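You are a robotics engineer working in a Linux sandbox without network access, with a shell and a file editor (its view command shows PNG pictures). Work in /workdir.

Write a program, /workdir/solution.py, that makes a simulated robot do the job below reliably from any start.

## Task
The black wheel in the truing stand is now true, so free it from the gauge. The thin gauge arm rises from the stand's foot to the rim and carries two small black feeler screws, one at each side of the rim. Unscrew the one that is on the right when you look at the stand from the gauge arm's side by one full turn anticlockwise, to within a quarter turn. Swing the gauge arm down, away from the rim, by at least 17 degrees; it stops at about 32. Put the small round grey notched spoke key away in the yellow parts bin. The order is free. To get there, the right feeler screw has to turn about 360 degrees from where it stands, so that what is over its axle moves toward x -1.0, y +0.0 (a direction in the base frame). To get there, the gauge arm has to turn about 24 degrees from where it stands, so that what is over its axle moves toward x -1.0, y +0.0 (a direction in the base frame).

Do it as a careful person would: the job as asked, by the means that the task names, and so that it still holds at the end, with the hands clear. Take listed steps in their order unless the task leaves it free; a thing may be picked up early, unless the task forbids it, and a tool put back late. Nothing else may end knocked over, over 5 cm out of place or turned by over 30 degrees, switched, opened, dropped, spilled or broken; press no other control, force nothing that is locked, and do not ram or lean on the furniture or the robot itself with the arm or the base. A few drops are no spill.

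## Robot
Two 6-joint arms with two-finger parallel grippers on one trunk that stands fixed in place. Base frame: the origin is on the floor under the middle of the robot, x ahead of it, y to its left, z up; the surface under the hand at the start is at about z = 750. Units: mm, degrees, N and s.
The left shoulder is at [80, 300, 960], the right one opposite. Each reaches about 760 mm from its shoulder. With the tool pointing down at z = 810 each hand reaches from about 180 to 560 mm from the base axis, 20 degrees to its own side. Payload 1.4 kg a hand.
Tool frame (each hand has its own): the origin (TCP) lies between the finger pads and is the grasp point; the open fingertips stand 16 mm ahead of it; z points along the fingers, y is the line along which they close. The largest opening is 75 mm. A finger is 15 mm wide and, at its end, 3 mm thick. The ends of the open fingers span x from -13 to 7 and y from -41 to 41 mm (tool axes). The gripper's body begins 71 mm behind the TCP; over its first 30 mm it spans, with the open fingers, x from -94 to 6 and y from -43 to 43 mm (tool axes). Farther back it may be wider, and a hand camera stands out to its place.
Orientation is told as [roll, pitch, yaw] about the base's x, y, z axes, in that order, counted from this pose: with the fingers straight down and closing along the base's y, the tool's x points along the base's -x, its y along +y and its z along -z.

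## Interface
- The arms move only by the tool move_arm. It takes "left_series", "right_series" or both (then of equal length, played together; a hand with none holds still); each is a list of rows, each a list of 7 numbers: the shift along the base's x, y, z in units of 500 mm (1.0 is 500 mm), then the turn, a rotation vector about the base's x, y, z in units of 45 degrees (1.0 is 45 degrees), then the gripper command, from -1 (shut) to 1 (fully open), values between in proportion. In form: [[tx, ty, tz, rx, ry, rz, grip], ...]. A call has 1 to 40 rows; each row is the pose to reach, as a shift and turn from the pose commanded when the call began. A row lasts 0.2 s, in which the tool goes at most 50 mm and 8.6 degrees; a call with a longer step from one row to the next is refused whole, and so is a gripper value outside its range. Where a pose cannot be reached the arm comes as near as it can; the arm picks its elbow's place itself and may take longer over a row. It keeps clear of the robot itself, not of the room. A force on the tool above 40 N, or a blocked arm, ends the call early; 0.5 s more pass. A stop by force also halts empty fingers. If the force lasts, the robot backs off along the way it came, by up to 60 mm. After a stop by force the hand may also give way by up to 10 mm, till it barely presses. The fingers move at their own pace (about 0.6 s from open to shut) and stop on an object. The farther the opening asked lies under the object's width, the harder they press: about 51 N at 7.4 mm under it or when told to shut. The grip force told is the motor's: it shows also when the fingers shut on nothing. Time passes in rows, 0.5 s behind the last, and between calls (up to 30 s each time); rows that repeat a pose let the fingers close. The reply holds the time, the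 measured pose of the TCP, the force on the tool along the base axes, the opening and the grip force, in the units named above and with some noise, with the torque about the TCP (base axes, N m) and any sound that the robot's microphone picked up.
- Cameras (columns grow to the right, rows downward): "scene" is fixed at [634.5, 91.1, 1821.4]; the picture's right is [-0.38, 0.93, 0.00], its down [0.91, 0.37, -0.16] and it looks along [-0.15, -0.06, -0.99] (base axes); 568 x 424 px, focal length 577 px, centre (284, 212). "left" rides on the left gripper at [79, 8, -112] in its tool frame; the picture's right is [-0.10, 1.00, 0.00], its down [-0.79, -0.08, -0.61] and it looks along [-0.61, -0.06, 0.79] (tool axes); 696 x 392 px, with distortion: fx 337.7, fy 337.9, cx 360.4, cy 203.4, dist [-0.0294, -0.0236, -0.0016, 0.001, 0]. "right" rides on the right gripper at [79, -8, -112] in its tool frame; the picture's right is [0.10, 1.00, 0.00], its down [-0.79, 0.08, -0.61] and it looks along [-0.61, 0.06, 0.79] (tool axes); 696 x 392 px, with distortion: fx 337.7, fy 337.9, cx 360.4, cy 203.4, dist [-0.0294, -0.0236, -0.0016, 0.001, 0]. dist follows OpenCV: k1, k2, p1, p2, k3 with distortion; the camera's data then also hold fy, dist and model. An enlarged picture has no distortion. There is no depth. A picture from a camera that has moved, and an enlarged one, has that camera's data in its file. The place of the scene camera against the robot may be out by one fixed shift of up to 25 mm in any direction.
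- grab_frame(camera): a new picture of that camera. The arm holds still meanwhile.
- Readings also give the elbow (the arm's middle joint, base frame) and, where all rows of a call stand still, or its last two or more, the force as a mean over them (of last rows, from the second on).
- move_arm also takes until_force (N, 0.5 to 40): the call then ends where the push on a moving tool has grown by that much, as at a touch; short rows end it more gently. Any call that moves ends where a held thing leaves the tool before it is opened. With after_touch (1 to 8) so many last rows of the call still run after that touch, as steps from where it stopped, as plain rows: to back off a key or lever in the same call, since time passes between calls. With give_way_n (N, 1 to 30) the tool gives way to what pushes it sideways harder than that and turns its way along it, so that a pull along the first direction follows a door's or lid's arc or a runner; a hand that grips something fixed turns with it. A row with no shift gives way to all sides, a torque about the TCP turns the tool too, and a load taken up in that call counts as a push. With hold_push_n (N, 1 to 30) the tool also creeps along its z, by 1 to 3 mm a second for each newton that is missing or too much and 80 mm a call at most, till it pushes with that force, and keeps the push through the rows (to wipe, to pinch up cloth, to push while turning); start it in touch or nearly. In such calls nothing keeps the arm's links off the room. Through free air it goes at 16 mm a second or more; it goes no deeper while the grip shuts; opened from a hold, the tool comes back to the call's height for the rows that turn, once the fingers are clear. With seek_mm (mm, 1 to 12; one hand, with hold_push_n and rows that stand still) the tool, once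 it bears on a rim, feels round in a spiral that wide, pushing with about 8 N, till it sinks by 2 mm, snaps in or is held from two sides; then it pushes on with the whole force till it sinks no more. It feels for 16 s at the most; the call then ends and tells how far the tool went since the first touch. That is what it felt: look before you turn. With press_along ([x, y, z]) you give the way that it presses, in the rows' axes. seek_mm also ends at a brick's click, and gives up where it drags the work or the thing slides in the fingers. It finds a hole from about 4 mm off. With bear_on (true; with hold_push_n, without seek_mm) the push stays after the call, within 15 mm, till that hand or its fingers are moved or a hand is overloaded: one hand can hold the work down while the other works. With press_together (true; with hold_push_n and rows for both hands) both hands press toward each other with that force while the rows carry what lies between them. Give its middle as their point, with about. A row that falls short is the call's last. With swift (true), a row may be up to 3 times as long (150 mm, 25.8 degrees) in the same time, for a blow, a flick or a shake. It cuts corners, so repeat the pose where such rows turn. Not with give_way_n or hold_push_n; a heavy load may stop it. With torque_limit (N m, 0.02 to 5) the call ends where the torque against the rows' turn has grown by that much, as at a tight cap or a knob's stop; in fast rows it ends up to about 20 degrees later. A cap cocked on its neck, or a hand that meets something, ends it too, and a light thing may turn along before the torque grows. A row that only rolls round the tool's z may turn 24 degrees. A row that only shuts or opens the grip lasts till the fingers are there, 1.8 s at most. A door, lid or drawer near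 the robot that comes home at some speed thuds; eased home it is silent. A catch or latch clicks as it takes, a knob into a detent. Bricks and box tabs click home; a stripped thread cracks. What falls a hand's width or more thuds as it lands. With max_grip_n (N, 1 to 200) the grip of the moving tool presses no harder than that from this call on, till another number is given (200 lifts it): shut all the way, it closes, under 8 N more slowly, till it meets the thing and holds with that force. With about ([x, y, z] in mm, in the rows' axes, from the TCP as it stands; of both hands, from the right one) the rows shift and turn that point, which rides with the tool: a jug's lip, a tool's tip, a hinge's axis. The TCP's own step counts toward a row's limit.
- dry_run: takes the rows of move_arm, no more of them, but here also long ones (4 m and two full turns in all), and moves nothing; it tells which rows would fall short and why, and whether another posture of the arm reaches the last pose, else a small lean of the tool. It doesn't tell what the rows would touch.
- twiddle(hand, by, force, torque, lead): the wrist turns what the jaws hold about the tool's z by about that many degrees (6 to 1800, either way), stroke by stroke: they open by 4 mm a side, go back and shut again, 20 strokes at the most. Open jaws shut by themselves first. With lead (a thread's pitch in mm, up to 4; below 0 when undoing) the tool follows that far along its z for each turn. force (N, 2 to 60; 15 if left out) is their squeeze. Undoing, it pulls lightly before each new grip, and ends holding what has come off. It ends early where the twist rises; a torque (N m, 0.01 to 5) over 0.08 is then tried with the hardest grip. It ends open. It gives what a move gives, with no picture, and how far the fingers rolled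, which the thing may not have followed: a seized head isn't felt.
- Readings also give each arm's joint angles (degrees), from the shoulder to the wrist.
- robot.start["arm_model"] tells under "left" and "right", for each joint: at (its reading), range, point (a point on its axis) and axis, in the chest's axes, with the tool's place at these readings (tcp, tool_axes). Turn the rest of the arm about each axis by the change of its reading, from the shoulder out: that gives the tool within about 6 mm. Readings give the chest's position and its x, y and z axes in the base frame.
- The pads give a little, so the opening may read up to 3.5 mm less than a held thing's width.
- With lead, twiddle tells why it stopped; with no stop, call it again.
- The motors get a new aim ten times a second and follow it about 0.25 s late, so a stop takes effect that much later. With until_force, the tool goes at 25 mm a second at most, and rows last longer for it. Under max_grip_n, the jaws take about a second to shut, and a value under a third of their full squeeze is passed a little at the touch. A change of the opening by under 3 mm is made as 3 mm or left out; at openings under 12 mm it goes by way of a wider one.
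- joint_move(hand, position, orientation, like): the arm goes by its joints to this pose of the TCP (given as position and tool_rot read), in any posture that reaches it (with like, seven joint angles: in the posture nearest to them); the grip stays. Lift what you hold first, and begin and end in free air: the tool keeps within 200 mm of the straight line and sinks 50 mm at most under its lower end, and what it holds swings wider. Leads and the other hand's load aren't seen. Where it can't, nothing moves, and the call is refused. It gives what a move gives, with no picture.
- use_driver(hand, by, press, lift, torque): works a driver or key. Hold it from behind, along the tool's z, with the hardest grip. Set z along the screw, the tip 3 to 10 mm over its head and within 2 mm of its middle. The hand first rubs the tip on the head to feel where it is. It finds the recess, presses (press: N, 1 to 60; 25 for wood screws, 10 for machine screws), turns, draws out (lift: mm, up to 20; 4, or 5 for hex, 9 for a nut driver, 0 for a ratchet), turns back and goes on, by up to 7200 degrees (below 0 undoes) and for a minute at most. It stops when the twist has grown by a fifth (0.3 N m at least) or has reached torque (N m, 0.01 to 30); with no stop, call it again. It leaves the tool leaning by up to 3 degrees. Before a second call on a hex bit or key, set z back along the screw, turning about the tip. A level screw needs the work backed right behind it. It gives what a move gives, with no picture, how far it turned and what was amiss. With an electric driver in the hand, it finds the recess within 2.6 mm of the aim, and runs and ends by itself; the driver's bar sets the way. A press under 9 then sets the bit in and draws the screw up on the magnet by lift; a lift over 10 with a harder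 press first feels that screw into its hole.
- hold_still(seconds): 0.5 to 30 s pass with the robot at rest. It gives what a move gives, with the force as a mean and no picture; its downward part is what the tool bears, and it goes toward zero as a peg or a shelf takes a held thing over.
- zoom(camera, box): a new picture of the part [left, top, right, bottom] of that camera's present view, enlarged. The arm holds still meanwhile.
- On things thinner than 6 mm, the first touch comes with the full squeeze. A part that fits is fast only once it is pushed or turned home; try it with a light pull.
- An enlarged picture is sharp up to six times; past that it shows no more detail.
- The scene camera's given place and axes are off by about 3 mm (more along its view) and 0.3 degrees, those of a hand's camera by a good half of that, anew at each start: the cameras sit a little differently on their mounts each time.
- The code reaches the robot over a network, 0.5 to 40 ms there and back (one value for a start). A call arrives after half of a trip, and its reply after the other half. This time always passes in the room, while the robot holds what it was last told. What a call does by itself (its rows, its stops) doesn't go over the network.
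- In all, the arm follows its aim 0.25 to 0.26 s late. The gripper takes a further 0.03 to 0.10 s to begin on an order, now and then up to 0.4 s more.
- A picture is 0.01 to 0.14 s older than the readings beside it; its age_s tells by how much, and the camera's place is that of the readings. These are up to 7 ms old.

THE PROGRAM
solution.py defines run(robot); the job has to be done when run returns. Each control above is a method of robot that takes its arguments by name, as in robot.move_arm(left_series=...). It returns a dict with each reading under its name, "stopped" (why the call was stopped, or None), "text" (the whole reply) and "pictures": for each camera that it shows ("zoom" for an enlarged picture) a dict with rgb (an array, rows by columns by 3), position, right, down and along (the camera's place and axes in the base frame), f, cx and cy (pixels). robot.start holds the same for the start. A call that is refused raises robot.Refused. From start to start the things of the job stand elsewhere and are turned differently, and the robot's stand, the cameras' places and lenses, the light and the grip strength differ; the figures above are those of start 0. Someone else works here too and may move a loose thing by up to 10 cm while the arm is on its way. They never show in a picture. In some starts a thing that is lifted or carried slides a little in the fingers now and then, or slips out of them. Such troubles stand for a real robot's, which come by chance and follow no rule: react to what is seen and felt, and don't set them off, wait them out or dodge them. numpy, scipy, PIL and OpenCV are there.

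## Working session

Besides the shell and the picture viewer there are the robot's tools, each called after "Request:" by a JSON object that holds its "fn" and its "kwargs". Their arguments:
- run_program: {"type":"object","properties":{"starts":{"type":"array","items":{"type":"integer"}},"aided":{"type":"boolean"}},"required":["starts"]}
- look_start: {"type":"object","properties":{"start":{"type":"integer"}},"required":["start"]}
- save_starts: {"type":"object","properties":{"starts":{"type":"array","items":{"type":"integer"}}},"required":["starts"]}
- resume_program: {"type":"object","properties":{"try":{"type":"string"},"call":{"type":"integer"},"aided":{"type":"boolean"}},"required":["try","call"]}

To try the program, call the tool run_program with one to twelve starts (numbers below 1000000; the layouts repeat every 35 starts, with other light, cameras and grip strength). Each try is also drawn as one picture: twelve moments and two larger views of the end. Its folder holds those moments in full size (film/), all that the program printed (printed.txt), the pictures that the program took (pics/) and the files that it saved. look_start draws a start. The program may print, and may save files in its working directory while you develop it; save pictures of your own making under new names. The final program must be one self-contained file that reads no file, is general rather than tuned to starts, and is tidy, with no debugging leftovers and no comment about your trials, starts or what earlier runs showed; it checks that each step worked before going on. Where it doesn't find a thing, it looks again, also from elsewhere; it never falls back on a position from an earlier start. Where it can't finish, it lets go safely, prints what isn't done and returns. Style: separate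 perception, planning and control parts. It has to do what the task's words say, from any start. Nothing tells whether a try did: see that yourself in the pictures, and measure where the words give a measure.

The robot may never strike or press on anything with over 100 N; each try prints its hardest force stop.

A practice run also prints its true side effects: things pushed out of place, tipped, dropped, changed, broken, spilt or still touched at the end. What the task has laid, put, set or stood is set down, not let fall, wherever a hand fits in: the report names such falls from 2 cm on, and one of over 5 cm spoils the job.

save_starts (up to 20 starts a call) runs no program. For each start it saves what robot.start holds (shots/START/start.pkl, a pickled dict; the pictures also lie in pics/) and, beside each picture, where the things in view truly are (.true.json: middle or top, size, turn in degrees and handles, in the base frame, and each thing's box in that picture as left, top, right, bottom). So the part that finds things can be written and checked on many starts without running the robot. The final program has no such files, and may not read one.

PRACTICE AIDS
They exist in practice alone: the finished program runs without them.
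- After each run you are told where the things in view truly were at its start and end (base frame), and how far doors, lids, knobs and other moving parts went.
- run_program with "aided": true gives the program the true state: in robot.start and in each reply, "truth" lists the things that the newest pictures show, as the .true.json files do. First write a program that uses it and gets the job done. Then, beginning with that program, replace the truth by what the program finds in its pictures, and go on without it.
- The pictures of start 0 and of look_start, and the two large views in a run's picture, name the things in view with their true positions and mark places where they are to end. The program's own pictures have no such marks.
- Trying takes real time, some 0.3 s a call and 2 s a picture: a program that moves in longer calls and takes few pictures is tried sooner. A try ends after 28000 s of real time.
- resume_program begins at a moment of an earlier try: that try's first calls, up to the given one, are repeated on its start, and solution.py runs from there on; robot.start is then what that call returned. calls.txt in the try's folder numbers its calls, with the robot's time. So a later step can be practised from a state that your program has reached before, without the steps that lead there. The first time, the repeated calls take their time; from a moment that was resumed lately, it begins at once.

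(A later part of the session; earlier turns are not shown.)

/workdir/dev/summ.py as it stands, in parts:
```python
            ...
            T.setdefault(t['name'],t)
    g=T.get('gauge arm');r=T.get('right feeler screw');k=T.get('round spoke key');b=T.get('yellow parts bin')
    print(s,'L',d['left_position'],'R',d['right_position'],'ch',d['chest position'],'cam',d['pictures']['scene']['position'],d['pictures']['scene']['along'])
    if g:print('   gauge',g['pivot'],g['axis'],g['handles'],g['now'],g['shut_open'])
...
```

```bash
cd /workdir; cat > dev/lib0.py <<'E'
import numpy as np, cv2, pickle
from scipy.spatial.transform import Rotation as Ro
np.set_printoptions(precision=1,suppress=True,linewidth=170)
DOWN=np.diag([-1.,1,-1])
def unit(v): v=np.asarray(v,float); return v/np.linalg.norm(v)
def rot(axis,deg): return Ro.from_rotvec(unit(axis)*np.radians(deg)).as_matrix()
def rv(R): return np.degrees(Ro.from_matrix(R).as_rotvec())
def from_rpy(a): return Ro.from_euler('xyz',a,degrees=True).as_matrix()@DOWN
def to_rpy(R): return Ro.from_matrix(R@DOWN.T).as_euler('xyz',degrees=True)
def frame(z,xh):
    z=unit(z); x=unit(np.array(xh,float)-z*np.dot(xh,z)); return np.column_stack([x,np.cross(z,x),z])
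L1,L2,B2=264.,np.hypot(245,60),np.degrees(np.arctan2(60,245))
LO=np.array([-148,-88,2,-88,2,-118.]);HI=np.array([173,118,175,88,178,118.])
def ik(hand,p,R):
    s=1 if hand=='left' else -1
    W=p-166.3*R[:,2]-44*R[:,0]-np.array([60,300*s,1020.-60])
    phi=np.arctan2(W[1],W[0]); er=np.array([np.cos(phi),np.sin(phi),0]); et=np.array([-er[1],er[0],0])
    z=R[:,2]; th=np.arctan2(-z[2],z@er); psi=np.arcsin(np.clip(z@et,-1,1))
    u=np.cos(th)*er-np.sin(th)*np.array([0,0,1.]); n=np.cross(u,et)
    x0=-n; y0=np.cross(z,x0); roll=np.arctan2(R[:,0]@y0,R[:,0]@x0)
    J=W-74*u; r=J@er-20; h=J[2]; D=np.hypot(r,h)
    c=(D*D-L1*L1-L2*L2)/(2*L1*L2)
    if abs(c)>1: return None
    e=np.arccos(c); up=np.arctan2(h,r)+np.arctan2(L2*np.sin(e),L1+L2*np.cos(e))
    q2=90-np.degrees(up); q4=np.degrees(e)+B2; q5=np.degrees(th)-(q2-90+q4)
    return np.array([-s*np.degrees(phi),q2,q4,(q5+180)%360-180,90+s*np.degrees(psi),-s*np.degrees(roll)])
def fk(hand,q):
    s=1 if hand=='left' else -1
    Rz=rot([0,0,1],-s*q[0]); p=np.array([60,300*s,960.])+Rz@[20,0,0]
    R=Rz@rot([0,1,0],q[1]-90); p=p+R@[264,0,0]
    R=R@rot([0,1,0],q[2]); p=p+R@[245,0,60]
    R=R@rot([0,1,0],q[3]); p=p+R@[74,0,0]
    R=R@rot([0,0,1],s*(q[4]-90))@rot([1,0,0],-s*q[5])@np.array([[0,0,1],[0,1,0],[-1,0,0.]])
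    return p+166.3*R[:,2]+44*R[:,0],R
class Arm:
    def __init__(s,robot,hand):
        s.robot=robot;s.hand=hand;s.take(robot.start);s.cp=s.p.copy();s.cR=s.R.copy();s.grip=1.
    def take(s,r):
        s.last=r;h=s.hand
        s.p=np.array(r[h+'_position'],float);s.R=from_rpy(r[h+'_tool_rot']);s.w=r[h+'_width'];s.F=np.array(r[h+'_wrist_force'])
        s.q=np.delete(np.array(r[h+'_joint angles']),2)
    def play(s,poses,grip=None,**kw):
        if grip is not None: s.grip=grip
        for i in range(0,len(poses),40):
            ch=poses[i:i+40]
            rows=[[*((p-s.cp)/500),*(rv(R@s.cR.T)/45),s.grip] for p,R in ch]
            r=s.robot.move_arm(**{s.hand+'_series':[[float(v) for v in x] for x in rows]},**kw)
            s.take(r); s.cp,s.cR=ch[-1][0].copy(),ch[-1][1].copy()
            if r['stopped']:
                print('STOP',r['stopped']); s.cp,s.cR=s.p.copy(),s.R.copy(); break
        return r
    def line(s,p,R,step=35,astep=7,hold=1,**kw):
        p=np.array(p,float)
        d=rv(R@s.cR.T); n=int(max(np.linalg.norm(p-s.cp)/step,np.linalg.norm(d)/astep))+1
        P=[(s.cp+(p-s.cp)*t,Ro.from_rotvec(np.radians(d)*t).as_matrix()@s.cR) for t in np.arange(1,n+1)/n]
        return s.play(P+[P[-1]]*hold,**kw)
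    def joint(s,p,R,**kw):
        p=np.array(p,float)
        q0=ik(s.hand,s.cp,s.cR);q1=ik(s.hand,p,R)
        n=2
        while True:
            P=[fk(s.hand,q0+(q1-q0)*t) for t in np.arange(n+1)/n]
            if all(np.linalg.norm(a[0]-b[0])<40 and np.linalg.norm(rv(a[1]@b[1].T))<8 for a,b in zip(P,P[1:])):break
            n+=1
        return s.play(P[1:]+[P[-1]],**kw)
    def rep(s,tag=''):
        print(tag,s.hand,'t',s.last['t'],'p',s.p,'err',s.p-s.cp,'rerr',rv(s.R@s.cR.T),'w',s.w,'F',s.F,'q',s.q)
def project(pic,P):
    P=np.atleast_2d(P)-pic['position']
    x=P@pic['right']/(P@pic['along']);y=P@pic['down']/(P@pic['along'])
    if 'dist' in pic:
        k1,k2,p1,p2,k3=pic['dist'];r2=x*x+y*y;g=1+k1*r2+k2*r2*r2
        x,y=x*g+2*p1*x*y+p2*(r2+2*x*x),y*g+p1*(r2+2*y*y)+2*p2*x*y
    return np.column_stack([pic['cx']+pic['f']*x,pic['cy']+pic.get('fy',pic['f'])*y])
def zoom_at(robot,cam,pic,P,half):
    u,v=project(pic,P)[0]; H,W=pic['rgb'].shape[:2]
    hw=half;hh=half*H/W
    u=np.clip(u,hw,W-hw);v=np.clip(v,hh,H-hh)
    return robot.zoom(camera=cam,box=[int(u-hw),int(v-hh),int(u+hw),int(v+hh)])
def truth(r):
    return {t['name']:t for t in r['truth']} if isinstance(r['truth'],list) else {t['name']:t for t in r['truth']['things']}
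E
cat > dev/e1.py <<'E'
def run(robot):
    T=truth(robot.start); K=np.array(T['right feeler screw']['centre'])
    sc=robot.start['pictures']['scene']
    r=zoom_at(robot,'scene',sc,K+[0,45,0],60); print(r['text']); print({k:(v if k!='rgb' else v.shape) for k,v in r['pictures']['zoom'].items()})
    r=zoom_at(robot,'scene',sc,np.array(T['round spoke key']['centre']),45)
    A=Arm(robot,'right'); print(ik('right',A.p,A.R),A.q,fk('right',A.q)[0],A.p)
    A.line(A.cp+[0,0,120],A.cR);A.rep()
    for al,pit,d in [(45,30,150),(45,30,50),(20,10,50),(80,20,60),(45,0,60)]:
        R=rot([0,1,0],pit)@frame([np.sin(np.radians(al)),np.cos(np.radians(al)),0],[-1,1,0])
        p=K-R[:,2]*d
        print(al,pit,d,ik('right',p,R))
        r=A.joint(p,R);A.rep()
        print(list(r['pictures']))
        pic=r['pictures']['right']
        z=zoom_at(robot,'right',pic,K+[0,10,0],110)
    print(r['text'])
    print({k:(v if k!='rgb' else v.shape) for k,v in z['pictures']['zoom'].items()})
E
cat dev/lib0.py dev/e1.py > solution.py; python3 - <<'E'
exec(open('/workdir/dev/lib0.py').read())
d=pickle.load(open('/workdir/shots/2/start.pkl','rb'))
for h in ['left','right']:
    p=np.array(d[h+'_position']);R=from_rpy(d[h+'_tool_rot']);print(ik(h,p,R),d[h+'_joint angles'],fk(h,ik(h,p,R))[0],p)
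K=np.array([664,-7,1020.])
for al,pit,dd in [(45,30,150),(45,30,50),(20,10,50),(80,20,60),(45,0,60)]:
    R=rot([0,1,0],pit)@frame([np.sin(np.radians(al)),np.cos(np.radians(al)),0],[-1,1,0]);print(ik('right',K-R[:,2]*dd,R))
E
```

```text
[-62.   22.1  97.1  61.5  91.1 -61.1] [-62.0, 22.1, 0.0, 97.0, 61.5, 91.2, -61.1] [181.8 618.6 898.5] [181.8 618.6 898.5]
[-0.2 26.7 93.4 59.9 90.3 -0.4] [-0.2, 26.8, 0.0, 93.3, 60.0, 90.3, -0.4] [ 396.8 -302.4  884.5] [ 396.8 -302.4  884.5]
[ 5.  23.8 91.6  2.4 49.4 93.3]
[12.3 41.6 72.5  1.2 55.9 97.4]
[  7.4  62.9  51.1 -16.6  27.4  92.8]
[ 27.6  27.8  93.  -10.3 106.   99.5]
[ 12.1  42.5  93.4 -46.   57.1  90. ]
```

Request:
{"fn": "run_program", "kwargs": {"starts": [0], "aided": true}}

```text
start 0: the program crashed; ended at 5 s after 4 calls; force stops 0; side effects: none; picture: runs/004_start0/film.png
truly, at the start (base frame, mm): right feeler screw middle [664.0, -7.0, 1020.0], turned to -0.0 degrees (shut 2160.0, open -1440.0); gauge arm middle [737.0, 53.0, 916.0], turned to 0.5 degrees (shut 0.0, open 32.0); round spoke key middle [521.0, 135.0, 753.0], turned 52.0 degrees; yellow parts bin middle [595.0, 295.0, 812.0], turned -94.0 degrees; axle washer middle [594.0, 283.0, 755.0], turned -94.0 degrees; axle washer middle [631.0, 304.0, 755.0], turned -94.0 degrees; axle washer middle [643.0, 261.0, 755.0], turned -94.0 degrees; axle washer middle [662.0, 325.0, 755.0], turned -94.0 degrees; left feeler screw middle [663.0, 87.0, 1025.0], turned to 0.0 degrees (shut 2160.0, open -1440.0); narrow clear bag middle [745.0, 176.0, 772.0]; spoke nipple middle [702.0, 44.0, 981.0], turned to -15.0 degrees (shut 720.0, open -900.0); thick cardboard core middle [799.0, -210.0, 787.0], turned -90.0 degrees
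truly, at the end (base frame, mm): right feeler screw middle [664.0, -7.0, 1020.0], turned to -0.0 degrees (shut 2160.0, open -1440.0); gauge arm middle [737.0, 53.0, 916.0], turned to 0.5 degrees (shut 0.0, open 32.0); round spoke key middle [521.0, 135.0, 753.0], turned 52.0 degrees; yellow parts bin middle [595.0, 295.0, 812.0], turned -94.0 degrees; spoke nipple middle [663.0, 36.0, 1103.0], turned to -75.0 degrees (shut 720.0, open -900.0); spoke nipple middle [666.0, 41.0, 1060.0], turned to -220.0 degrees (shut 720.0, open -900.0); spoke nipple middle [669.0, 37.0, 1146.0], turned to -20.0 degrees (shut 720.0, open -900.0); spoke nipple middle [702.0, 44.0, 981.0], turned to -15.0 degrees (shut 720.0, open -900.0); spoke nipple middle [684.0, 32.0, 1186.0], turned to -270.0 degrees (shut 720.0, open -900.0); left feeler screw middle [663.0, 87.0, 1025.0], turned to 0.0 degrees (shut 2160.0, open -1440.0); axle washer middle [594.0, 283.0, 755.0], turned -94.0 degrees; spoke nipple middle [708.0, 34.0, 1223.0], turned to -60.0 degrees (shut 720.0, open -900.0); axle washer middle [631.0, 304.0, 755.0], turned -94.0 degrees; right handwheel middle [857.0, -101.0, 1092.0], turned to -0.0 degrees (shut 2160.0, open -3240.0); axle washer middle [643.0, 261.0, 755.0], turned -94.0 degrees; spoke nipple middle [739.0, 29.0, 1252.0], turned to -360.0 degrees (shut 720.0, open -900.0)
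truly, parts that move: right feeler screw turns from 2160 (shut) to -1440 (open) degrees: -0 at the start, -0 to -0 on the way, -0 at the end; gauge arm turns from 0 (shut) to 32 (open) degrees: 0.5 at the start, 0.5 to 0.5 on the way, 0.5 at the end; left feeler screw turns from 2160 (shut) to -1440 (open) degrees: 0 at the start, 0 to 0 on the way, 0 at the end; spoke nipple turns from 720 (shut) to -900 (open) degrees: -15 at the start, -15 to -15 on the way, -15 at the end; left feeler tip slides from 6 (shut) to -4 (open) mm: 0 at the start, 0 to 0 on the way, 0 at the end; spoke nipple turns from 720 (shut) to -900 (open) degrees: -15 at the start, -15 to -15 on the way, -15 at the end; spoke nipple turns from 720 (shut) to -900 (open) degrees: -220 at the start, -220 to -220 on the way, -220 at the end; spoke nipple turns from 720 (shut) to -900 (open) degrees: -75 at the start, -75 to -75 on the way, -75 at the end
4.71 times; it has an f, cx and cy of its own
{'position': array([ 634.5,   91.1, 1821.4]), 'right': array([-0.4,  0.9,  0. ]), 'down': array([ 0.9,  0.4, -0.2]), 'along': array([-0.2, -0.1, -1. ]), 'f': 2717.7, 'cx': 496.0, 'cy': -263.8, 'age_s': 0.03, 'rgb': (424, 568, 3)}
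[-0.1 26.7 93.4 59.7 89.6 -0.2] [-0.1 26.7 93.3 59.7 89.6 -0.2] [ 398.1 -299.6  884.8] [ 397.8 -299.8  884.7]
 right t 1.6 p [ 395.1 -300.3 1003.8] err [-2.7 -0.5 -0.9] rerr [-0.  -0.  -0.1] w 75.0 F [-2.8 -1.2 -1.9] q [-0.2 24.6 69.  86.1 89.6 -0.2]
45 30 150 [ 5.  23.8 91.6  2.4 49.4 93.3]
 right t 5.4 p [ 576.1 -114.8 1069.2] err [ 4.  -1.7 -3.8] rerr [-0.5  0.6 -0.4] w 75.0 F [3.8 0.8 0.8] q [ 4.9 24.7 90.5  3.5 49.8 92.9]
[]
Traceback (most recent call last):
  File "solution.py", line 95, in run
    pic=r['pictures']['right']
        ~~~~~~~~~~~~~^^^^^^^^^
KeyError: 'right'
```

```bash
cd /workdir; sed -i "s/        print(list(r\['pictures'\]))/        r=robot.grab_frame(camera='right')/" dev/e1.py; cat dev/lib0.py dev/e1.py > solution.py; ls runs/004_start0 runs/004_start0/pics; cat runs/004_start0/calls.txt | cut -c1-300
```

```text
runs/004_start0:
calls.txt
film
film.png
pics
printed.txt
solution.py

runs/004_start0/pics:
000_left.json
000_left.png
000_right.json
000_right.png
000_scene.json
000_scene.png
001_zoom.json
001_zoom.png
002_zoom.json
002_zoom.png
1 0.0 s zoom
2 0.1 s zoom
3 1.6 s move_arm
4 5.4 s move_arm
```

Request:
{"fn": "run_program", "kwargs": {"starts": [0], "aided": true}}

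```text
start 0: the program ran to its end; ended at 13 s after 18 calls; force stops 0; side effects: none; picture: runs/005_start0/film.png
truly, at the start (base frame, mm): right feeler screw middle [664.0, -7.0, 1020.0], turned to -0.0 degrees (shut 2160.0, open -1440.0); gauge arm middle [737.0, 53.0, 916.0], turned to 0.5 degrees (shut 0.0, open 32.0); round spoke key middle [521.0, 135.0, 753.0], turned 52.0 degrees; yellow parts bin middle [595.0, 295.0, 812.0], turned -94.0 degrees; axle washer middle [594.0, 283.0, 755.0], turned -94.0 degrees; axle washer middle [631.0, 304.0, 755.0], turned -94.0 degrees; axle washer middle [643.0, 261.0, 755.0], turned -94.0 degrees; axle washer middle [662.0, 325.0, 755.0], turned -94.0 degrees; left feeler screw middle [663.0, 87.0, 1025.0], turned to 0.0 degrees (shut 2160.0, open -1440.0); narrow clear bag middle [745.0, 176.0, 772.0]; spoke nipple middle [702.0, 44.0, 981.0], turned to -15.0 degrees (shut 720.0, open -900.0); thick cardboard core middle [799.0, -210.0, 787.0], turned -90.0 degrees
truly, at the end (base frame, mm): right feeler screw middle [664.0, -7.0, 1020.0], turned to -0.0 degrees (shut 2160.0, open -1440.0); gauge arm middle [737.0, 53.0, 916.0], turned to 0.5 degrees (shut 0.0, open 32.0); round spoke key middle [521.0, 135.0, 753.0], turned 52.0 degrees; yellow parts bin middle [595.0, 295.0, 812.0], turned -94.0 degrees; right feeler tip middle [664.0, 17.0, 1021.0], slid to -0.0 (shut 6.0, open -4.0); spoke nipple middle [680.0, 39.0, 1019.0], turned to -40.0 degrees (shut 720.0, open -900.0); spoke nipple middle [666.0, 41.0, 1060.0], turned to -220.0 degrees (shut 720.0, open -900.0); spoke nipple middle [663.0, 36.0, 1103.0], turned to -75.0 degrees (shut 720.0, open -900.0); spoke nipple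 middle [702.0, 44.0, 981.0], turned to -15.0 degrees (shut 720.0, open -900.0); left feeler screw middle [663.0, 88.0, 1025.0], turned to 0.0 degrees (shut 2160.0, open -1440.0); spoke nipple middle [669.0, 37.0, 1146.0], turned to -20.0 degrees (shut 720.0, open -900.0); spoke nipple middle [732.0, 42.0, 950.0], turned to -190.0 degrees (shut 720.0, open -900.0); spoke nipple middle [684.0, 32.0, 1186.0], turned to -270.0 degrees (shut 720.0, open -900.0); spoke nipple middle [768.0, 46.0, 926.0], turned to -55.0 degrees (shut 720.0, open -900.0); spoke nipple middle [708.0, 34.0, 1223.0], turned to -60.0 degrees (shut 720.0, open -900.0); spoke nipple middle [808.0, 43.0, 911.0], turned to -30.0 degrees (shut 720.0, open -900.0)
truly, parts that move: right feeler screw turns from 2160 (shut) to -1440 (open) degrees: -0 at the start, -0 to -0 on the way, -0 at the end; gauge arm turns from 0 (shut) to 32 (open) degrees: 0.5 at the start, 0.5 to 0.5 on the way, 0.5 at the end; left feeler screw turns from 2160 (shut) to -1440 (open) degrees: 0 at the start, 0 to 0 on the way, 0 at the end; spoke nipple turns from 720 (shut) to -900 (open) degrees: -15 at the start, -15 to -15 on the way, -15 at the end; left feeler tip slides from 6 (shut) to -4 (open) mm: 0 at the start, 0 to 0 on the way, 0 at the end; spoke nipple turns from 720 (shut) to -900 (open) degrees: -15 at the start, -15 to -15 on the way, -15 at the end; spoke nipple turns from 720 (shut) to -900 (open) degrees: -220 at the start, -220 to -220 on the way, -220 at the end; spoke nipple turns from 720 (shut) to -900 (open) degrees: -75 at the start, -75 to -75 on the way, -75 at the end
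4.71 times; it has an f, cx and cy of its own
{'position': array([ 634.5,   91.1, 1821.4]), 'right': array([-0.4,  0.9,  0. ]), 'down': array([ 0.9,  0.4, -0.2]), 'along': array([-0.2, -0.1, -1. ]), 'f': 2717.7, 'cx': 496.0, 'cy': -263.8, 'age_s': 0.03, 'rgb': (424, 568, 3)}
[-0.1 26.7 93.4 59.7 89.6 -0.2] [-0.1 26.7 93.3 59.7 89.6 -0.2] [ 398.1 -299.6  884.8] [ 397.8 -299.8  884.7]
 right t 1.6 p [ 395.1 -300.3 1003.8] err [-2.7 -0.5 -0.9] rerr [-0.  -0.  -0.1] w 75.0 F [-2.8 -1.2 -1.9] q [-0.2 24.6 69.  86.1 89.6 -0.2]
45 30 150 [ 5.  23.8 91.6  2.4 49.4 93.3]
 right t 5.4 p [ 576.6 -114.9 1066.6] err [ 4.5 -1.8 -6.4] rerr [-0.7  0.8 -0.5] w 75.0 F [ 3.4  0.7 -0.1] q [ 4.9 24.8 90.7  3.4 50.  92.9]
45 30 50 [12.3 41.6 72.5  1.2 55.9 97.4]
 right t 6.8 p [ 631.6  -42.6 1039.6] err [-1.8 -0.2  1.9] rerr [-0.3  0.1  0.2] w 75.0 F [-6.6 -1.3 -1.9] q [12.3 41.2 72.4  2.  55.8 97. ]
20 10 50 [  7.4  62.9  51.1 -16.6  27.4  92.8]
 right t 8.6 p [ 646.7  -52.5 1028.3] err [-0.5  1.5  5.3] rerr [ 0.1  0.2 -0.3] w 75.0 F [-5.7 -0.7  1. ] q [  7.6  62.2  51.5 -16.6  27.9  93.3]
80 20 60 [ 27.6  27.8  93.  -10.3 106.   99.5]
 right t 11.0 p [ 610.2  -15.7 1036.7] err [ 1.7  1.7 -3.5] rerr [-0.2  0.   0.4] w 75.0 F [ 4.6  2.1 -0.8] q [ 27.6  28.5  92.6 -10.5 105.6  99.2]
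45 0 60 [ 12.1  42.5  93.4 -46.   57.1  90. ]
 right t 13.0 p [ 621.3  -49.8 1029.2] err [-0.3 -0.4  9.2] rerr [ 0.3 -0.1 -0.4] w 75.0 F [-0.9 -0.1  2.8] q [ 12.2  41.4  93.5 -45.3  57.6  90.3]
taken
{'position': array([ 485.6,  -70.9, 1020.6]), 'right': array([-0.1,  0.1,  1. ]), 'down': array([ 0.1, -1. ,  0.1]), 'along': array([1. , 0.1, 0.1]), 'f': 1053.2, 'cx': 397.5, 'cy': 496.5, 'age_s': 0.051, 'rgb': (390, 696, 3)}
```

```bash
cd /workdir; ls runs/005_start0/pics | grep png | tr '\n' ' '; cat > dev/tile.py <<'E'
import sys,cv2,numpy as np
out=sys.argv[1];cols=int(sys.argv[2]);W=int(sys.argv[3]);fs=sys.argv[4:]
ims=[]
for f in fs:
    im=cv2.imread(f);h=int(round(im.shape[0]*W/im.shape[1]));im=cv2.resize(im,(W,h),interpolation=cv2.INTER_AREA)
    cv2.putText(im,f.split('/')[-1][:-4],(4,16),0,.5,(0,255,0),1);ims.append(im)
rows=[]
for i in range(0,len(ims),cols):
    r=ims[i:i+cols];H=max(x.shape[0] for x in r)
    r=[np.pad(x,((0,H-x.shape[0]),(0,0),(0,0))) for x in r]+[np.zeros((H,W,3),np.uint8)]*(cols-len(r))
    rows.append(np.hstack(r))
cv2.imwrite(out,np.vstack(rows))
E
python3 dev/tile.py dev/t.png 2 696 $(ls runs/005_start0/pics/*.png | grep -v 000_ | head -6); python3 dev/tile.py dev/t2.png 2 696 $(ls runs/005_start0/pics/*.png | grep -v 000_ | tail -6)
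```

```text
000_left.png 000_right.png 000_scene.png 001_zoom.png 002_zoom.png 006_right.png 007_zoom.png 009_right.png 010_zoom.png 012_right.png 013_zoom.png 016_right.png 017_zoom.png 019_right.png 020_zoom.png 
```

View /workdir/dev/t.png

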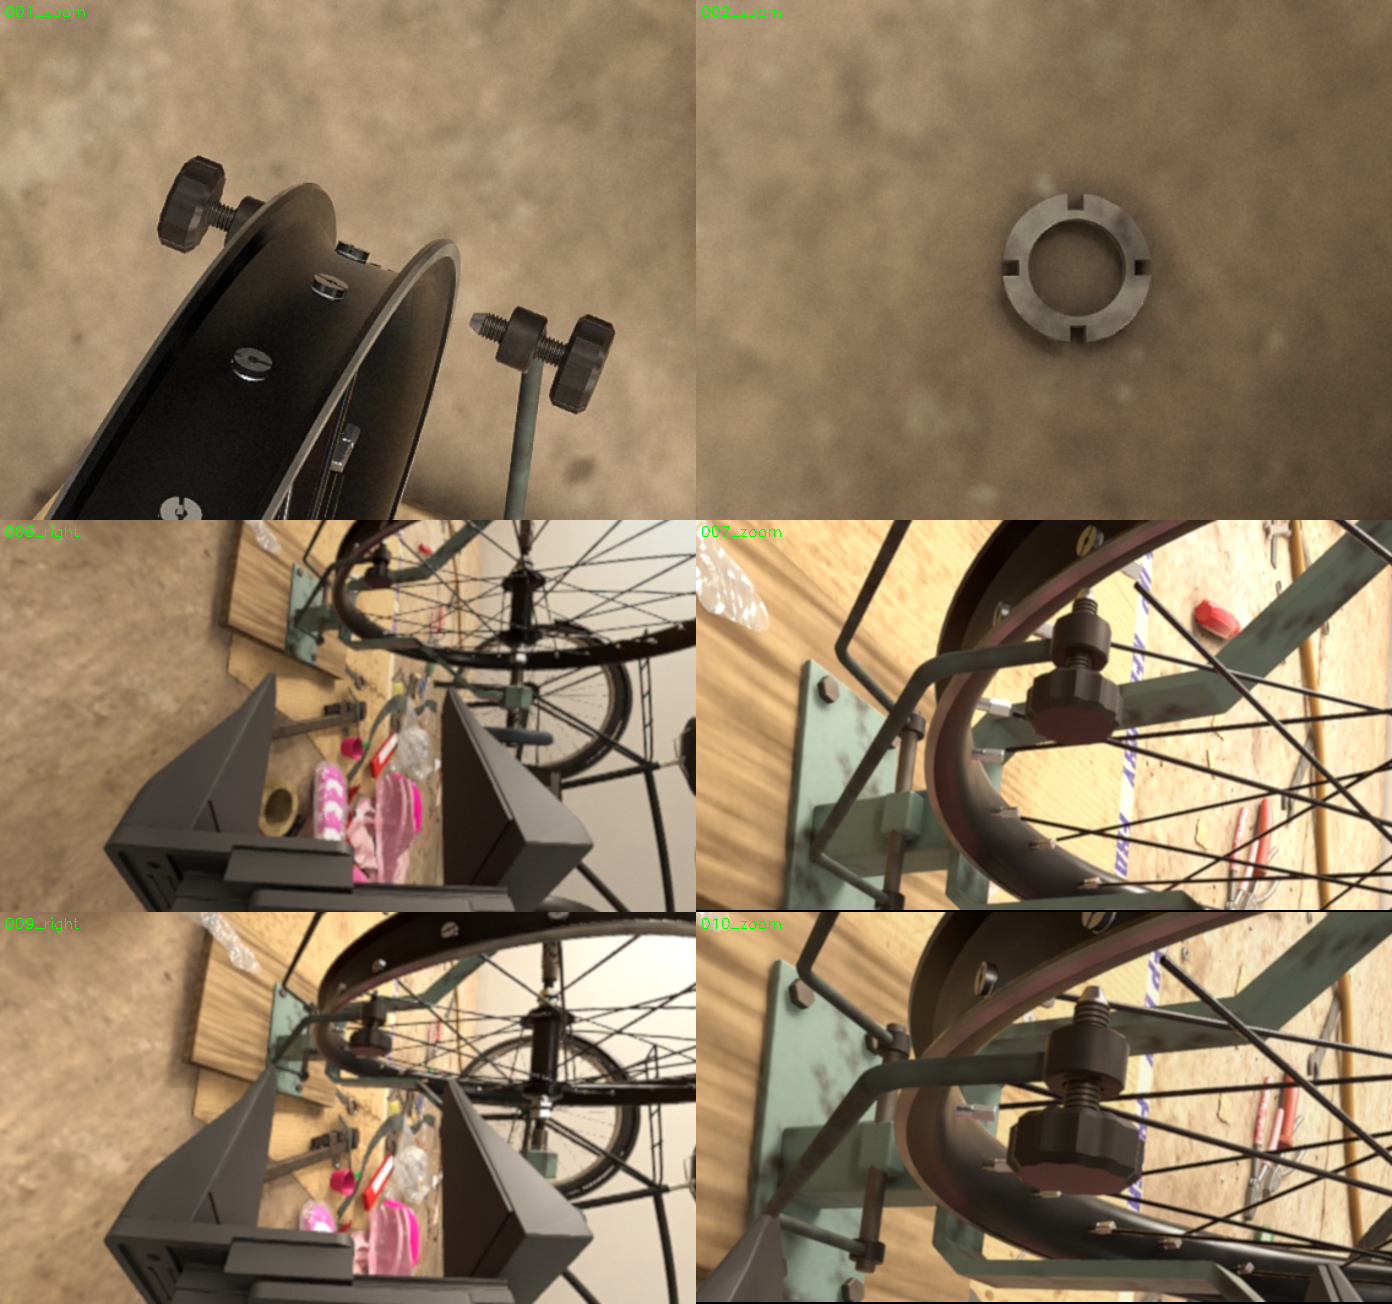

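View /workdir/dev/t2.png

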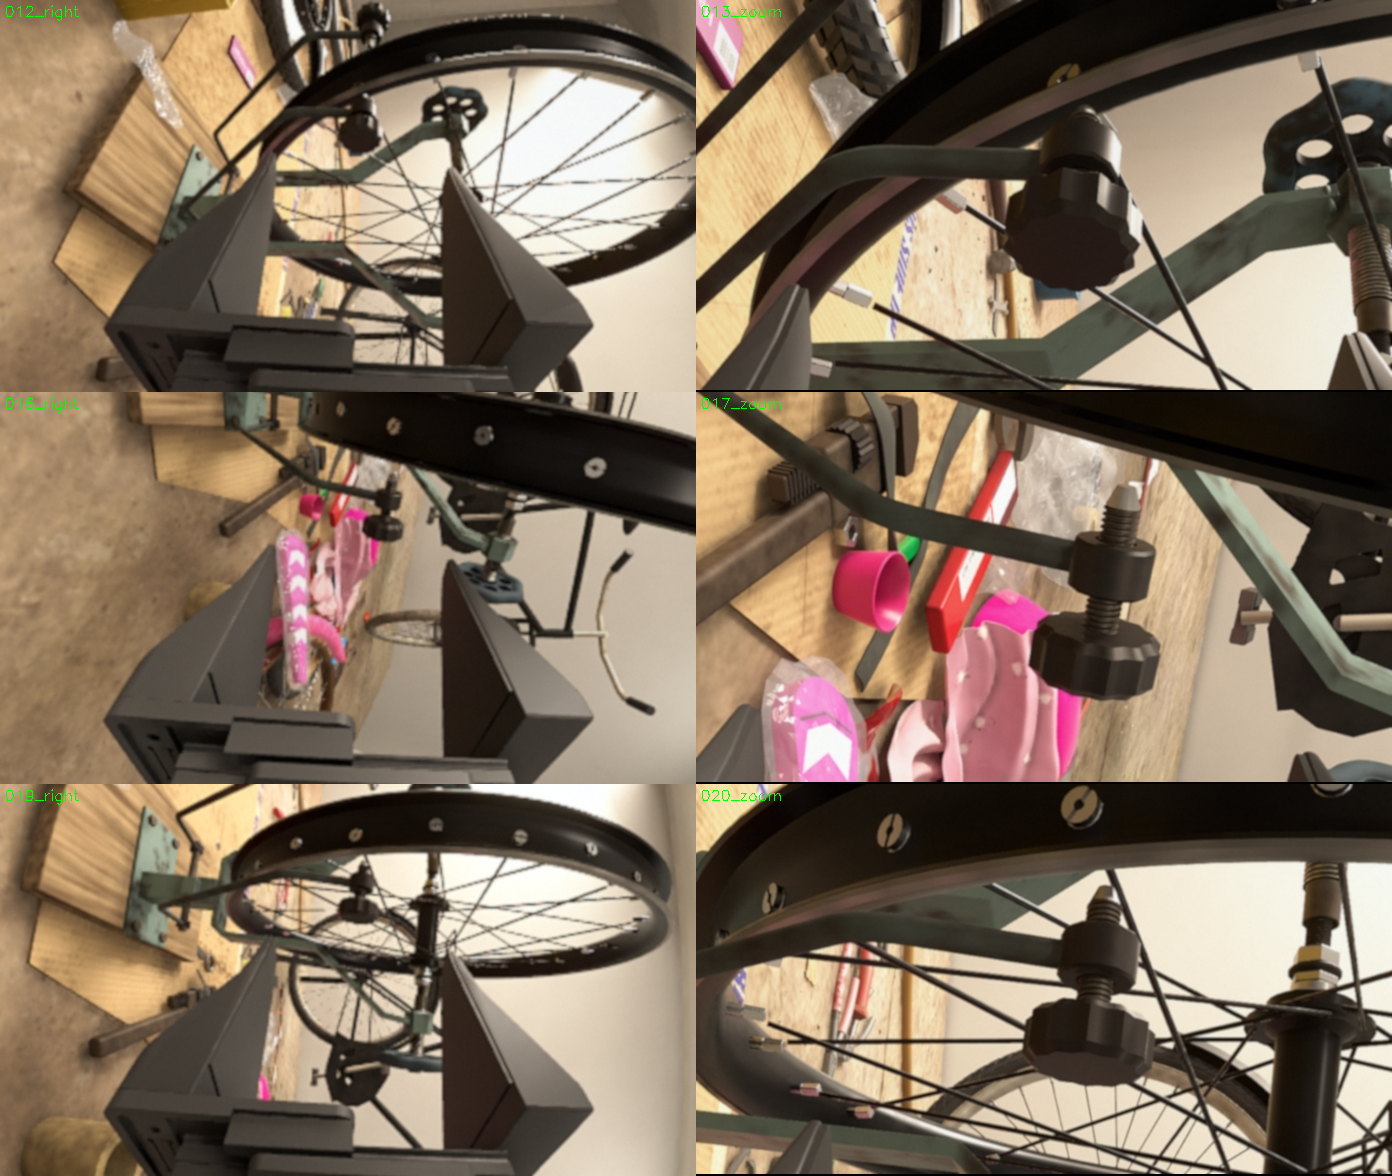

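```bash
cd /workdir; cat > dev/e2.py <<'E'
def run(robot):
    T=truth(robot.start); K=np.array(T['right feeler screw']['centre'])
    sc=robot.start['pictures']['scene']
    A=Arm(robot,'right');out=[]
    A.line(A.cp+[0,0,120],A.cR)
    P=np.array([540,40,1100.])
    for xh,g in [([0,0,-1],1),([0,0,-1],-1),([-1,1,0],1)]:
        R=frame([.75,.66,0],xh)
        print(ik('right',P,R))
        A.grip=g;A.joint(P,R);A.line(P,R,hold=4);A.rep()
        z=zoom_at(robot,'scene',sc,P-R[:,2]*110,160)
        out.append((A.p,A.R,z['pictures']['zoom']))
    z=zoom_at(robot,'scene',sc,P-R[:,2]*20,50)
    out.append((A.p,A.R,z['pictures']['zoom']))
    pickle.dump(out,open('hand.pkl','wb'))
    R=frame([0.15,1,-0.35],[-1,0,0]);p=K-R[:,2]*60
    print(ik('right',p,R))
    A.line(A.cp+[0,-150,0],A.cR)
    r=A.joint(p,R);A.rep()
    pic=robot.grab_frame(camera='right')['pictures']['right']
    z=zoom_at(robot,'right',pic,K,70)
E
cat dev/lib0.py dev/e2.py > solution.py; python3 - <<'E'
exec(open('/workdir/dev/lib0.py').read())
P=np.array([540,40,1100.]);K=np.array([664,-7,1020.])
for xh in [[0,0,-1],[-1,1,0]]: print(ik('right',P,frame([.75,.66,0],xh)))
R=frame([0.15,1,-0.35],[-1,0,0]);print(ik('right',K-R[:,2]*60,R))
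R=frame([0.15,1,-0.35],[0,0,-1]);print(ik('right',K-R[:,2]*60,R))
R=frame([-0.1,1,-0.55],[0,0,-1]);print(ik('right',K-R[:,2]*60,R))
E
```

```text
[ 32.9  18.9  99.9 -28.9  81.6   0. ]
[ 27.2  23.9 103.6 -37.5  75.8  90. ]
None
None
None
```

```bash
cd /workdir; python3 - <<'E'
s=open('dev/e2.py').read()
s=s[:s.index("    R=frame([0.15,1")]
open('dev/e2.py','w').write(s)
E
cat dev/lib0.py dev/e2.py > solution.py
```

```text
(no output)
```

Request:
{"fn": "run_program", "kwargs": {"starts": [0], "aided": true}}

```text
start 0: the program ran to its end; ended at 14 s after 11 calls; force stops 0; side effects: none; picture: runs/006_start0/film.png
truly, at the start (base frame, mm): right feeler screw middle [664.0, -7.0, 1020.0], turned to -0.0 degrees (shut 2160.0, open -1440.0); gauge arm middle [737.0, 53.0, 916.0], turned to 0.5 degrees (shut 0.0, open 32.0); round spoke key middle [521.0, 135.0, 753.0], turned 52.0 degrees; yellow parts bin middle [595.0, 295.0, 812.0], turned -94.0 degrees; axle washer middle [594.0, 283.0, 755.0], turned -94.0 degrees; axle washer middle [631.0, 304.0, 755.0], turned -94.0 degrees; axle washer middle [643.0, 261.0, 755.0], turned -94.0 degrees; axle washer middle [662.0, 325.0, 755.0], turned -94.0 degrees; left feeler screw middle [663.0, 87.0, 1025.0], turned to 0.0 degrees (shut 2160.0, open -1440.0); narrow clear bag middle [745.0, 176.0, 772.0]; spoke nipple middle [702.0, 44.0, 981.0], turned to -15.0 degrees (shut 720.0, open -900.0); thick cardboard core middle [799.0, -210.0, 787.0], turned -90.0 degrees
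truly, at the end (base frame, mm): right feeler screw middle [664.0, -7.0, 1020.0], turned to -0.0 degrees (shut 2160.0, open -1440.0); gauge arm middle [737.0, 53.0, 916.0], turned to 0.5 degrees (shut 0.0, open 32.0); round spoke key middle [521.0, 135.0, 753.0], turned 52.0 degrees; yellow parts bin middle [595.0, 295.0, 812.0], turned -94.0 degrees; left feeler screw middle [663.0, 87.0, 1025.0], turned to 0.0 degrees (shut 2160.0, open -1440.0); spoke nipple middle [684.0, 32.0, 1186.0], turned to -270.0 degrees (shut 720.0, open -900.0); spoke nipple middle [702.0, 44.0, 981.0], turned to -15.0 degrees (shut 720.0, open -900.0); spoke nipple middle [708.0, 34.0, 1223.0], turned to -60.0 degrees (shut 720.0, open -900.0); axle washer middle [594.0, 283.0, 755.0], turned -94.0 degrees; spoke nipple middle [739.0, 29.0, 1252.0], turned to -360.0 degrees (shut 720.0, open -900.0); axle washer middle [631.0, 304.0, 755.0], turned -94.0 degrees; axle washer middle [643.0, 261.0, 755.0], turned -94.0 degrees; axle washer middle [662.0, 325.0, 755.0], turned -94.0 degrees; black bicycle wheel middle [856.0, 37.0, 1098.0], turned 90.0 degrees; black bicycle wheel axle middle [856.0, 37.0, 1098.0], turned to 0.9 degrees (shut 0.0, open 360.0); wheel hub middle [856.0, 37.0, 1098.0], turned to 0.4 degrees (shut 0.0, open 4.0)
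truly, parts that move: right feeler screw turns from 2160 (shut) to -1440 (open) degrees: -0 at the start, -0 to -0 on the way, -0 at the end; gauge arm turns from 0 (shut) to 32 (open) degrees: 0.5 at the start, 0.5 to 0.5 on the way, 0.5 at the end; left feeler screw turns from 2160 (shut) to -1440 (open) degrees: 0 at the start, 0 to 0 on the way, 0 at the end; spoke nipple turns from 720 (shut) to -900 (open) degrees: -15 at the start, -15 to -15 on the way, -15 at the end; spoke nipple turns from 720 (shut) to -900 (open) degrees: -270 at the start, -270 to -270 on the way, -270 at the end; spoke nipple turns from 720 (shut) to -900 (open) degrees: -15 at the start, -15 to -15 on the way, -15 at the end; spoke nipple turns from 720 (shut) to -900 (open) degrees: -60 at the start, -60 to -60 on the way, -60 at the end; spoke nipple turns from 720 (shut) to -900 (open) degrees: -360 at the start, -360 to -360 on the way, -360 at the end
[ 32.9  18.9  99.9 -28.9  81.6   0. ]
 right t 6.4 p [ 544.1   40.7 1092.3] err [ 4.1  0.7 -7.7] rerr [-0.5  0.9 -0.3] w 75.0 F [ 3.6  2.6 -0.9] q [ 32.8  20.1  99.3 -28.4  81.8   0.1]
[ 32.9  18.9  99.9 -28.9  81.6   0. ]
 right t 9.5 p [ 543.7   41.2 1092.3] err [ 3.7  1.2 -7.7] rerr [-0.4  0.8 -0.1] w 0.0 F [2.4 2.3 0.1] q [ 32.8  20.1  99.3 -28.4  81.7   0.1]
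[ 27.2  23.9 103.6 -37.5  75.8  90. ]
 right t 14.2 p [ 538.4   40.4 1107.3] err [-1.6  0.4  7.3] rerr [ 0.2 -0.6  0.1] w 75.0 F [-1.5 -0.1  2.3] q [ 27.3  23.2 103.4 -37.2  75.9  89.9]
```

```bash
cd /workdir; d=$(ls -d runs/*|tail -1); ls $d; cat > dev/handv.py <<'E'
exec(open('/workdir/dev/lib0.py').read())
import sys
D=pickle.load(open(sys.argv[1],'rb'))
ims=[]
for i,(p,R,pic) in enumerate(D):
    other=1 if i<2 else 0
    off=np.zeros(3)
    sc=2 if i<3 else 6
    zs=np.arange(-300,40,1/sc) if i<3 else np.arange(-85,28.3,1/sc); os_=np.arange(-140,140,1/sc) if i<3 else np.arange(-60,33.3,1/sc)
    Z,O=np.meshgrid(zs,os_)
    P=p+Z.reshape(-1,1)*R[:,2]+O.reshape(-1,1)*R[:,other]
    uv=project(pic,P).reshape(*Z.shape,2).astype(np.float32)
    im=cv2.remap(pic['rgb'][:,:,::-1],uv[...,0],uv[...,1],cv2.INTER_CUBIC)
    im=(255*(im/255.)**.7).astype(np.uint8)
    st=50 if i<3 else 10
    for z in range(-300,40,st):
        x=int((z-zs[0])*sc);cv2.line(im,(x,0),(x,999),(0,255,0),1);cv2.putText(im,str(z),(x+2,12),0,.4,(0,255,255))
    for o in range(-100,140,st):
        y=int((o-os_[0])*sc);cv2.line(im,(0,y),(999,y),(0,255,0),1);cv2.putText(im,str(o),(2,y-2),0,.4,(0,255,255))
    ims.append(cv2.resize(im,(680,560)))
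cv2.imwrite('/workdir/dev/t.png',np.vstack([np.hstack(ims[:2]),np.hstack(ims[2:])]))
E
python3 dev/handv.py $(find $d -name hand.pkl)
```

```text
calls.txt
film
film.png
hand.pkl
pics
printed.txt
solution.py
```

View /workdir/dev/t.png

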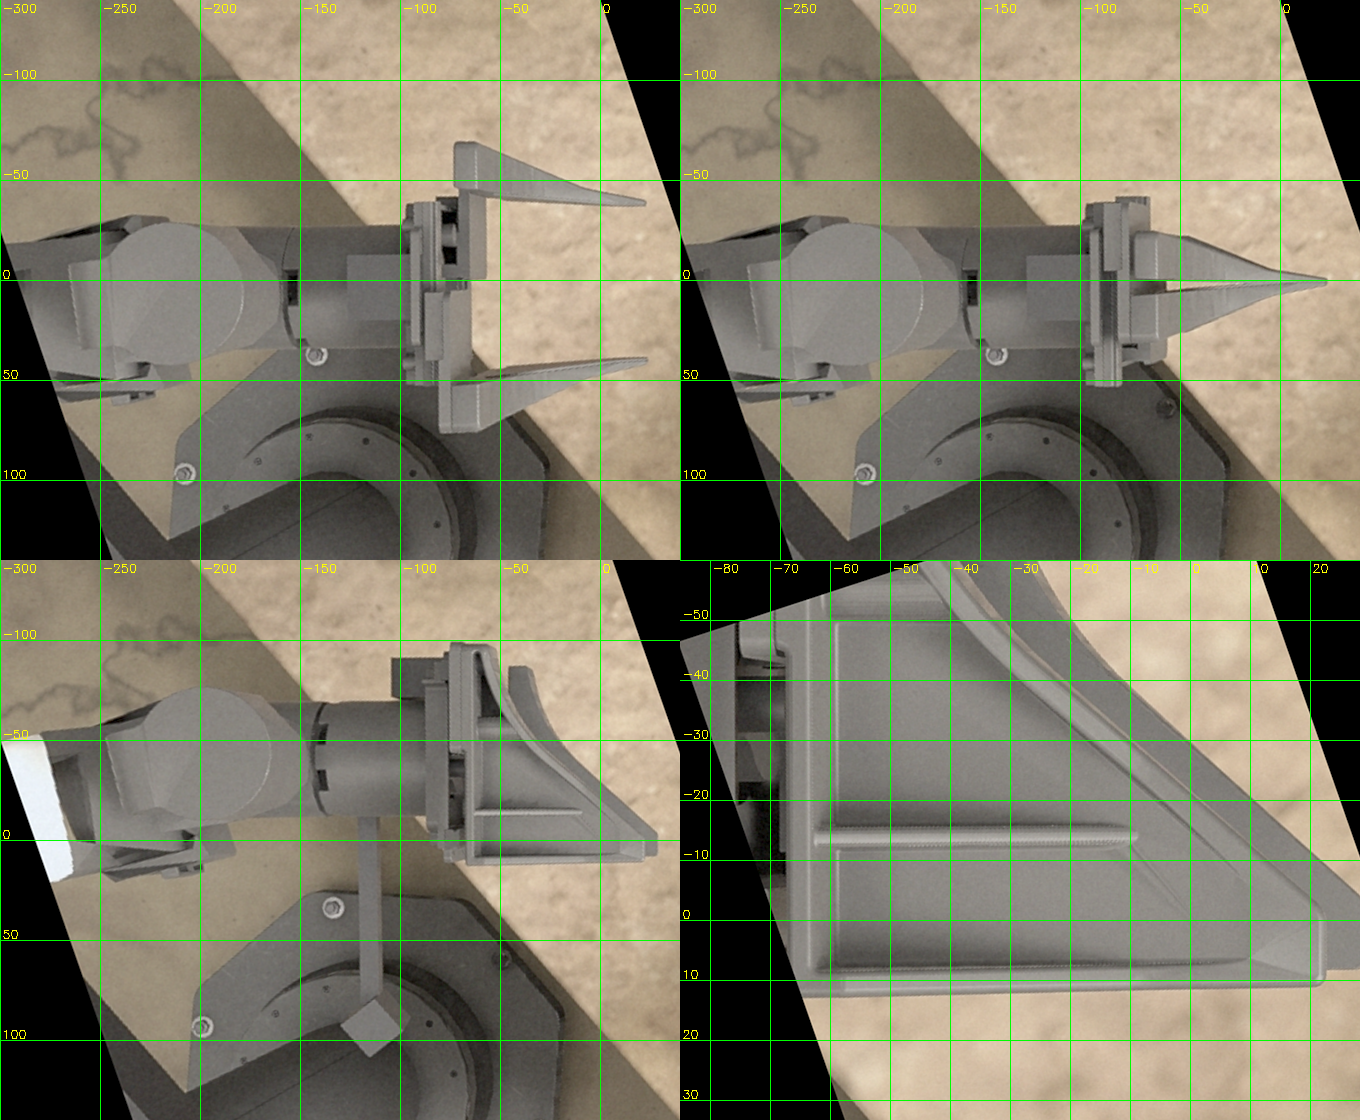

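```bash
cd /workdir; cat > dev/util.py <<'E'
import json,cv2,numpy as np,pickle
def load(path):
    d=json.load(open(path+'.json'))
    p={k:(np.array(v,float) if isinstance(v,list) else v) for k,v in d.items()}
    p['rgb']=cv2.imread(path+'.png')[:,:,::-1].copy()
    return p
def truth_of(s):
    T={}
    for c in ['scene','left','right']:
        for t in json.load(open(f'/workdir/shots/{s%35}/pics/000_{c}.true.json'))['things']:
            T.setdefault(t['name'],t)
    return T
def start_of(s): return pickle.load(open(f'/workdir/shots/{s}/start.pkl','rb'))
def tile(ims,cols,W=None):
    if W: ims=[cv2.resize(im,(W,int(round(im.shape[0]*W/im.shape[1]))),interpolation=cv2.INTER_AREA) for im in ims]
    W=max(i.shape[1] for i in ims);rows=[]
    for i in range(0,len(ims),cols):
        r=ims[i:i+cols];H=max(x.shape[0] for x in r)
        r=[np.pad(x,((0,H-x.shape[0]),(0,W-x.shape[1]),(0,0))) for x in r]+[np.zeros((H,W,3),np.uint8)]*(cols-len(r))
        rows.append(np.hstack(r))
    return np.vstack(rows)
E
cat > dev/ba.py <<'E'
exec(open('/workdir/dev/lib0.py').read())
from util import *
from scipy.optimize import least_squares
d='/workdir/runs/005_start0/pics/'
O=np.array([663.5,40.3,1022.5]);M=rot([1,0,0],2.9)
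obs={ # picture: camera id, {name:(u,v)}
'007_zoom':(0,dict(boss_r=(385,120),knob_r=(378,185),b1_r=(230,147),b2_r=(121,335),pv_r=(192,380),b2_l=(147,132),pv_l=(214,207),bolt1=(131,168),tip_r=(388,70))),
'010_zoom':(1,dict(boss_r=(390,150),knob_r=(378,240),b1_r=(176,168),pv_r=(175,341),b2_l=(107,61),pv_l=(195,131),bolt1=(105,82),tip_r=(398,75),bolt2=(153,379))),
'009_right':(1,dict(hub_r=(543,187),hub_l=(548,103))),
'006_right':(0,dict(hub_r=(517,126),hub_l=(521,54),bolt2=(310,133))),
'012_right':(2,dict(knob_l=(374,16),b1_l=(303,37),b2_l=(218,134),knob_r=(361,132),boss_r=(362,107),b1_r=(312,110),bolt1=(199,154),hw_l=(455,108))),
'016_right':(3,dict(knob_r=(383,136),boss_r=(389,107),tip_r=(392,84),b1_r=(307,87),b2_r=(247,33))),
'019_right':(4,dict(knob_r=(359,126),boss_r=(361,97),b1_r=(283,86),b2_r=(158,120),pv_r=(189,125),pv_l=(188,36),bolt1=(151,32),bolt2=(139,139),hub_l=(430,116),hub_r=(425,178))),
'001_zoom':(5,dict(knob_r=(192*568/696,203*568/696),knob_l=(582*568/696,363*568/696),boss_l=(521*568/696,338*568/696),tip_l=(472*568/696,320*568/696))),
}
pics={k:load(d+k) for k in obs}
init=dict(knob=[0,49,0],boss=[0,34,0],tip=[0,20,0],b1=[0,36,-50],b2=[130,45,-175],pv=[174.5,30,-183.6],bolt1=[150,60,-240],bolt2=[150,-60,-240],hub=[192.5,35,76.4],hw=[192.5,180,76.4])
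names=list(init)
def unpack(x):
    P=dict(zip(names,x[:3*len(names)].reshape(-1,3)));return P,x[3*len(names):].reshape(-1,6)
def res(x):
    P,C=unpack(x);out=[]
    for k,(c,o) in obs.items():
        p=dict(pics[k]);R=Ro.from_rotvec(np.radians(C[c,3:])).as_matrix();p['position']=p['position']+C[c,:3]
        for a in ['right','down','along']:p[a]=R@p[a]
        for n,uv in o.items():
            X=P[n.split('_')[0]]*([1,-1,1] if n.endswith('_r') else 1)
            out+=list((project(p,O+M@X)[0]-uv)/(3 if 'zoom' in k else 1.5))
    out+=list((C[:5]/[8,8,8,3,3,3]).ravel())+list(C[5]/[8,8,4,.3,.3,.3])
    for n in ['knob','boss','tip','pv','hub','hw']: out+=list((P[n]-init[n])[[0,2]]/.3)
    out.append((P['knob'][1]-49)/.5)
    return np.array(out)
x0=np.r_[np.array([init[n] for n in names],float).ravel(),np.zeros(36)]
r=least_squares(res,x0,loss='soft_l1');P,C=unpack(r.x)
print(P);print(C);print(np.abs(r.fun).max(),np.std(r.fun))
pickle.dump(C,open('/workdir/dev/ba.pkl','wb'))
E
cd dev; python3 ba.py
```

```text
{'knob': array([ 0.1, 49.3,  0.2]), 'boss': array([ 0. , 33.9, -0.1]), 'tip': array([-0.1, 21.9, -0.2]), 'b1': array([  1. ,  35. , -44.7]), 'b2': array([ 110.9,   42.6, -173.4]), 'pv': array([ 174.5,   41. , -183.6]), 'bolt1': array([ 186.5,   72.3, -250.2]), 'bolt2': array([ 365.7,  -29.7, -348.2]), 'hub': array([192.5,  38.7,  76.4]), 'hw': array([192.5, 147. ,  76.4])}
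[[-3.8  8.1  5.3 -3.   1.7 -3. ]
 [ 5.4  9.7 -0.6 -3.6  1.7 -2.5]
 [-9.5  0.4  3.6 -1.   2.4 -3.9]
 [15.5 15.2 -4.7 -2.5  3.2 -6.2]
 [-3.   8.6 -1.8 -3.2  0.9 -3.5]
 [-1.5 -6.1 -1.6 -0.1  0.  -0. ]]
16.683958911124403 2.336827747085518
```

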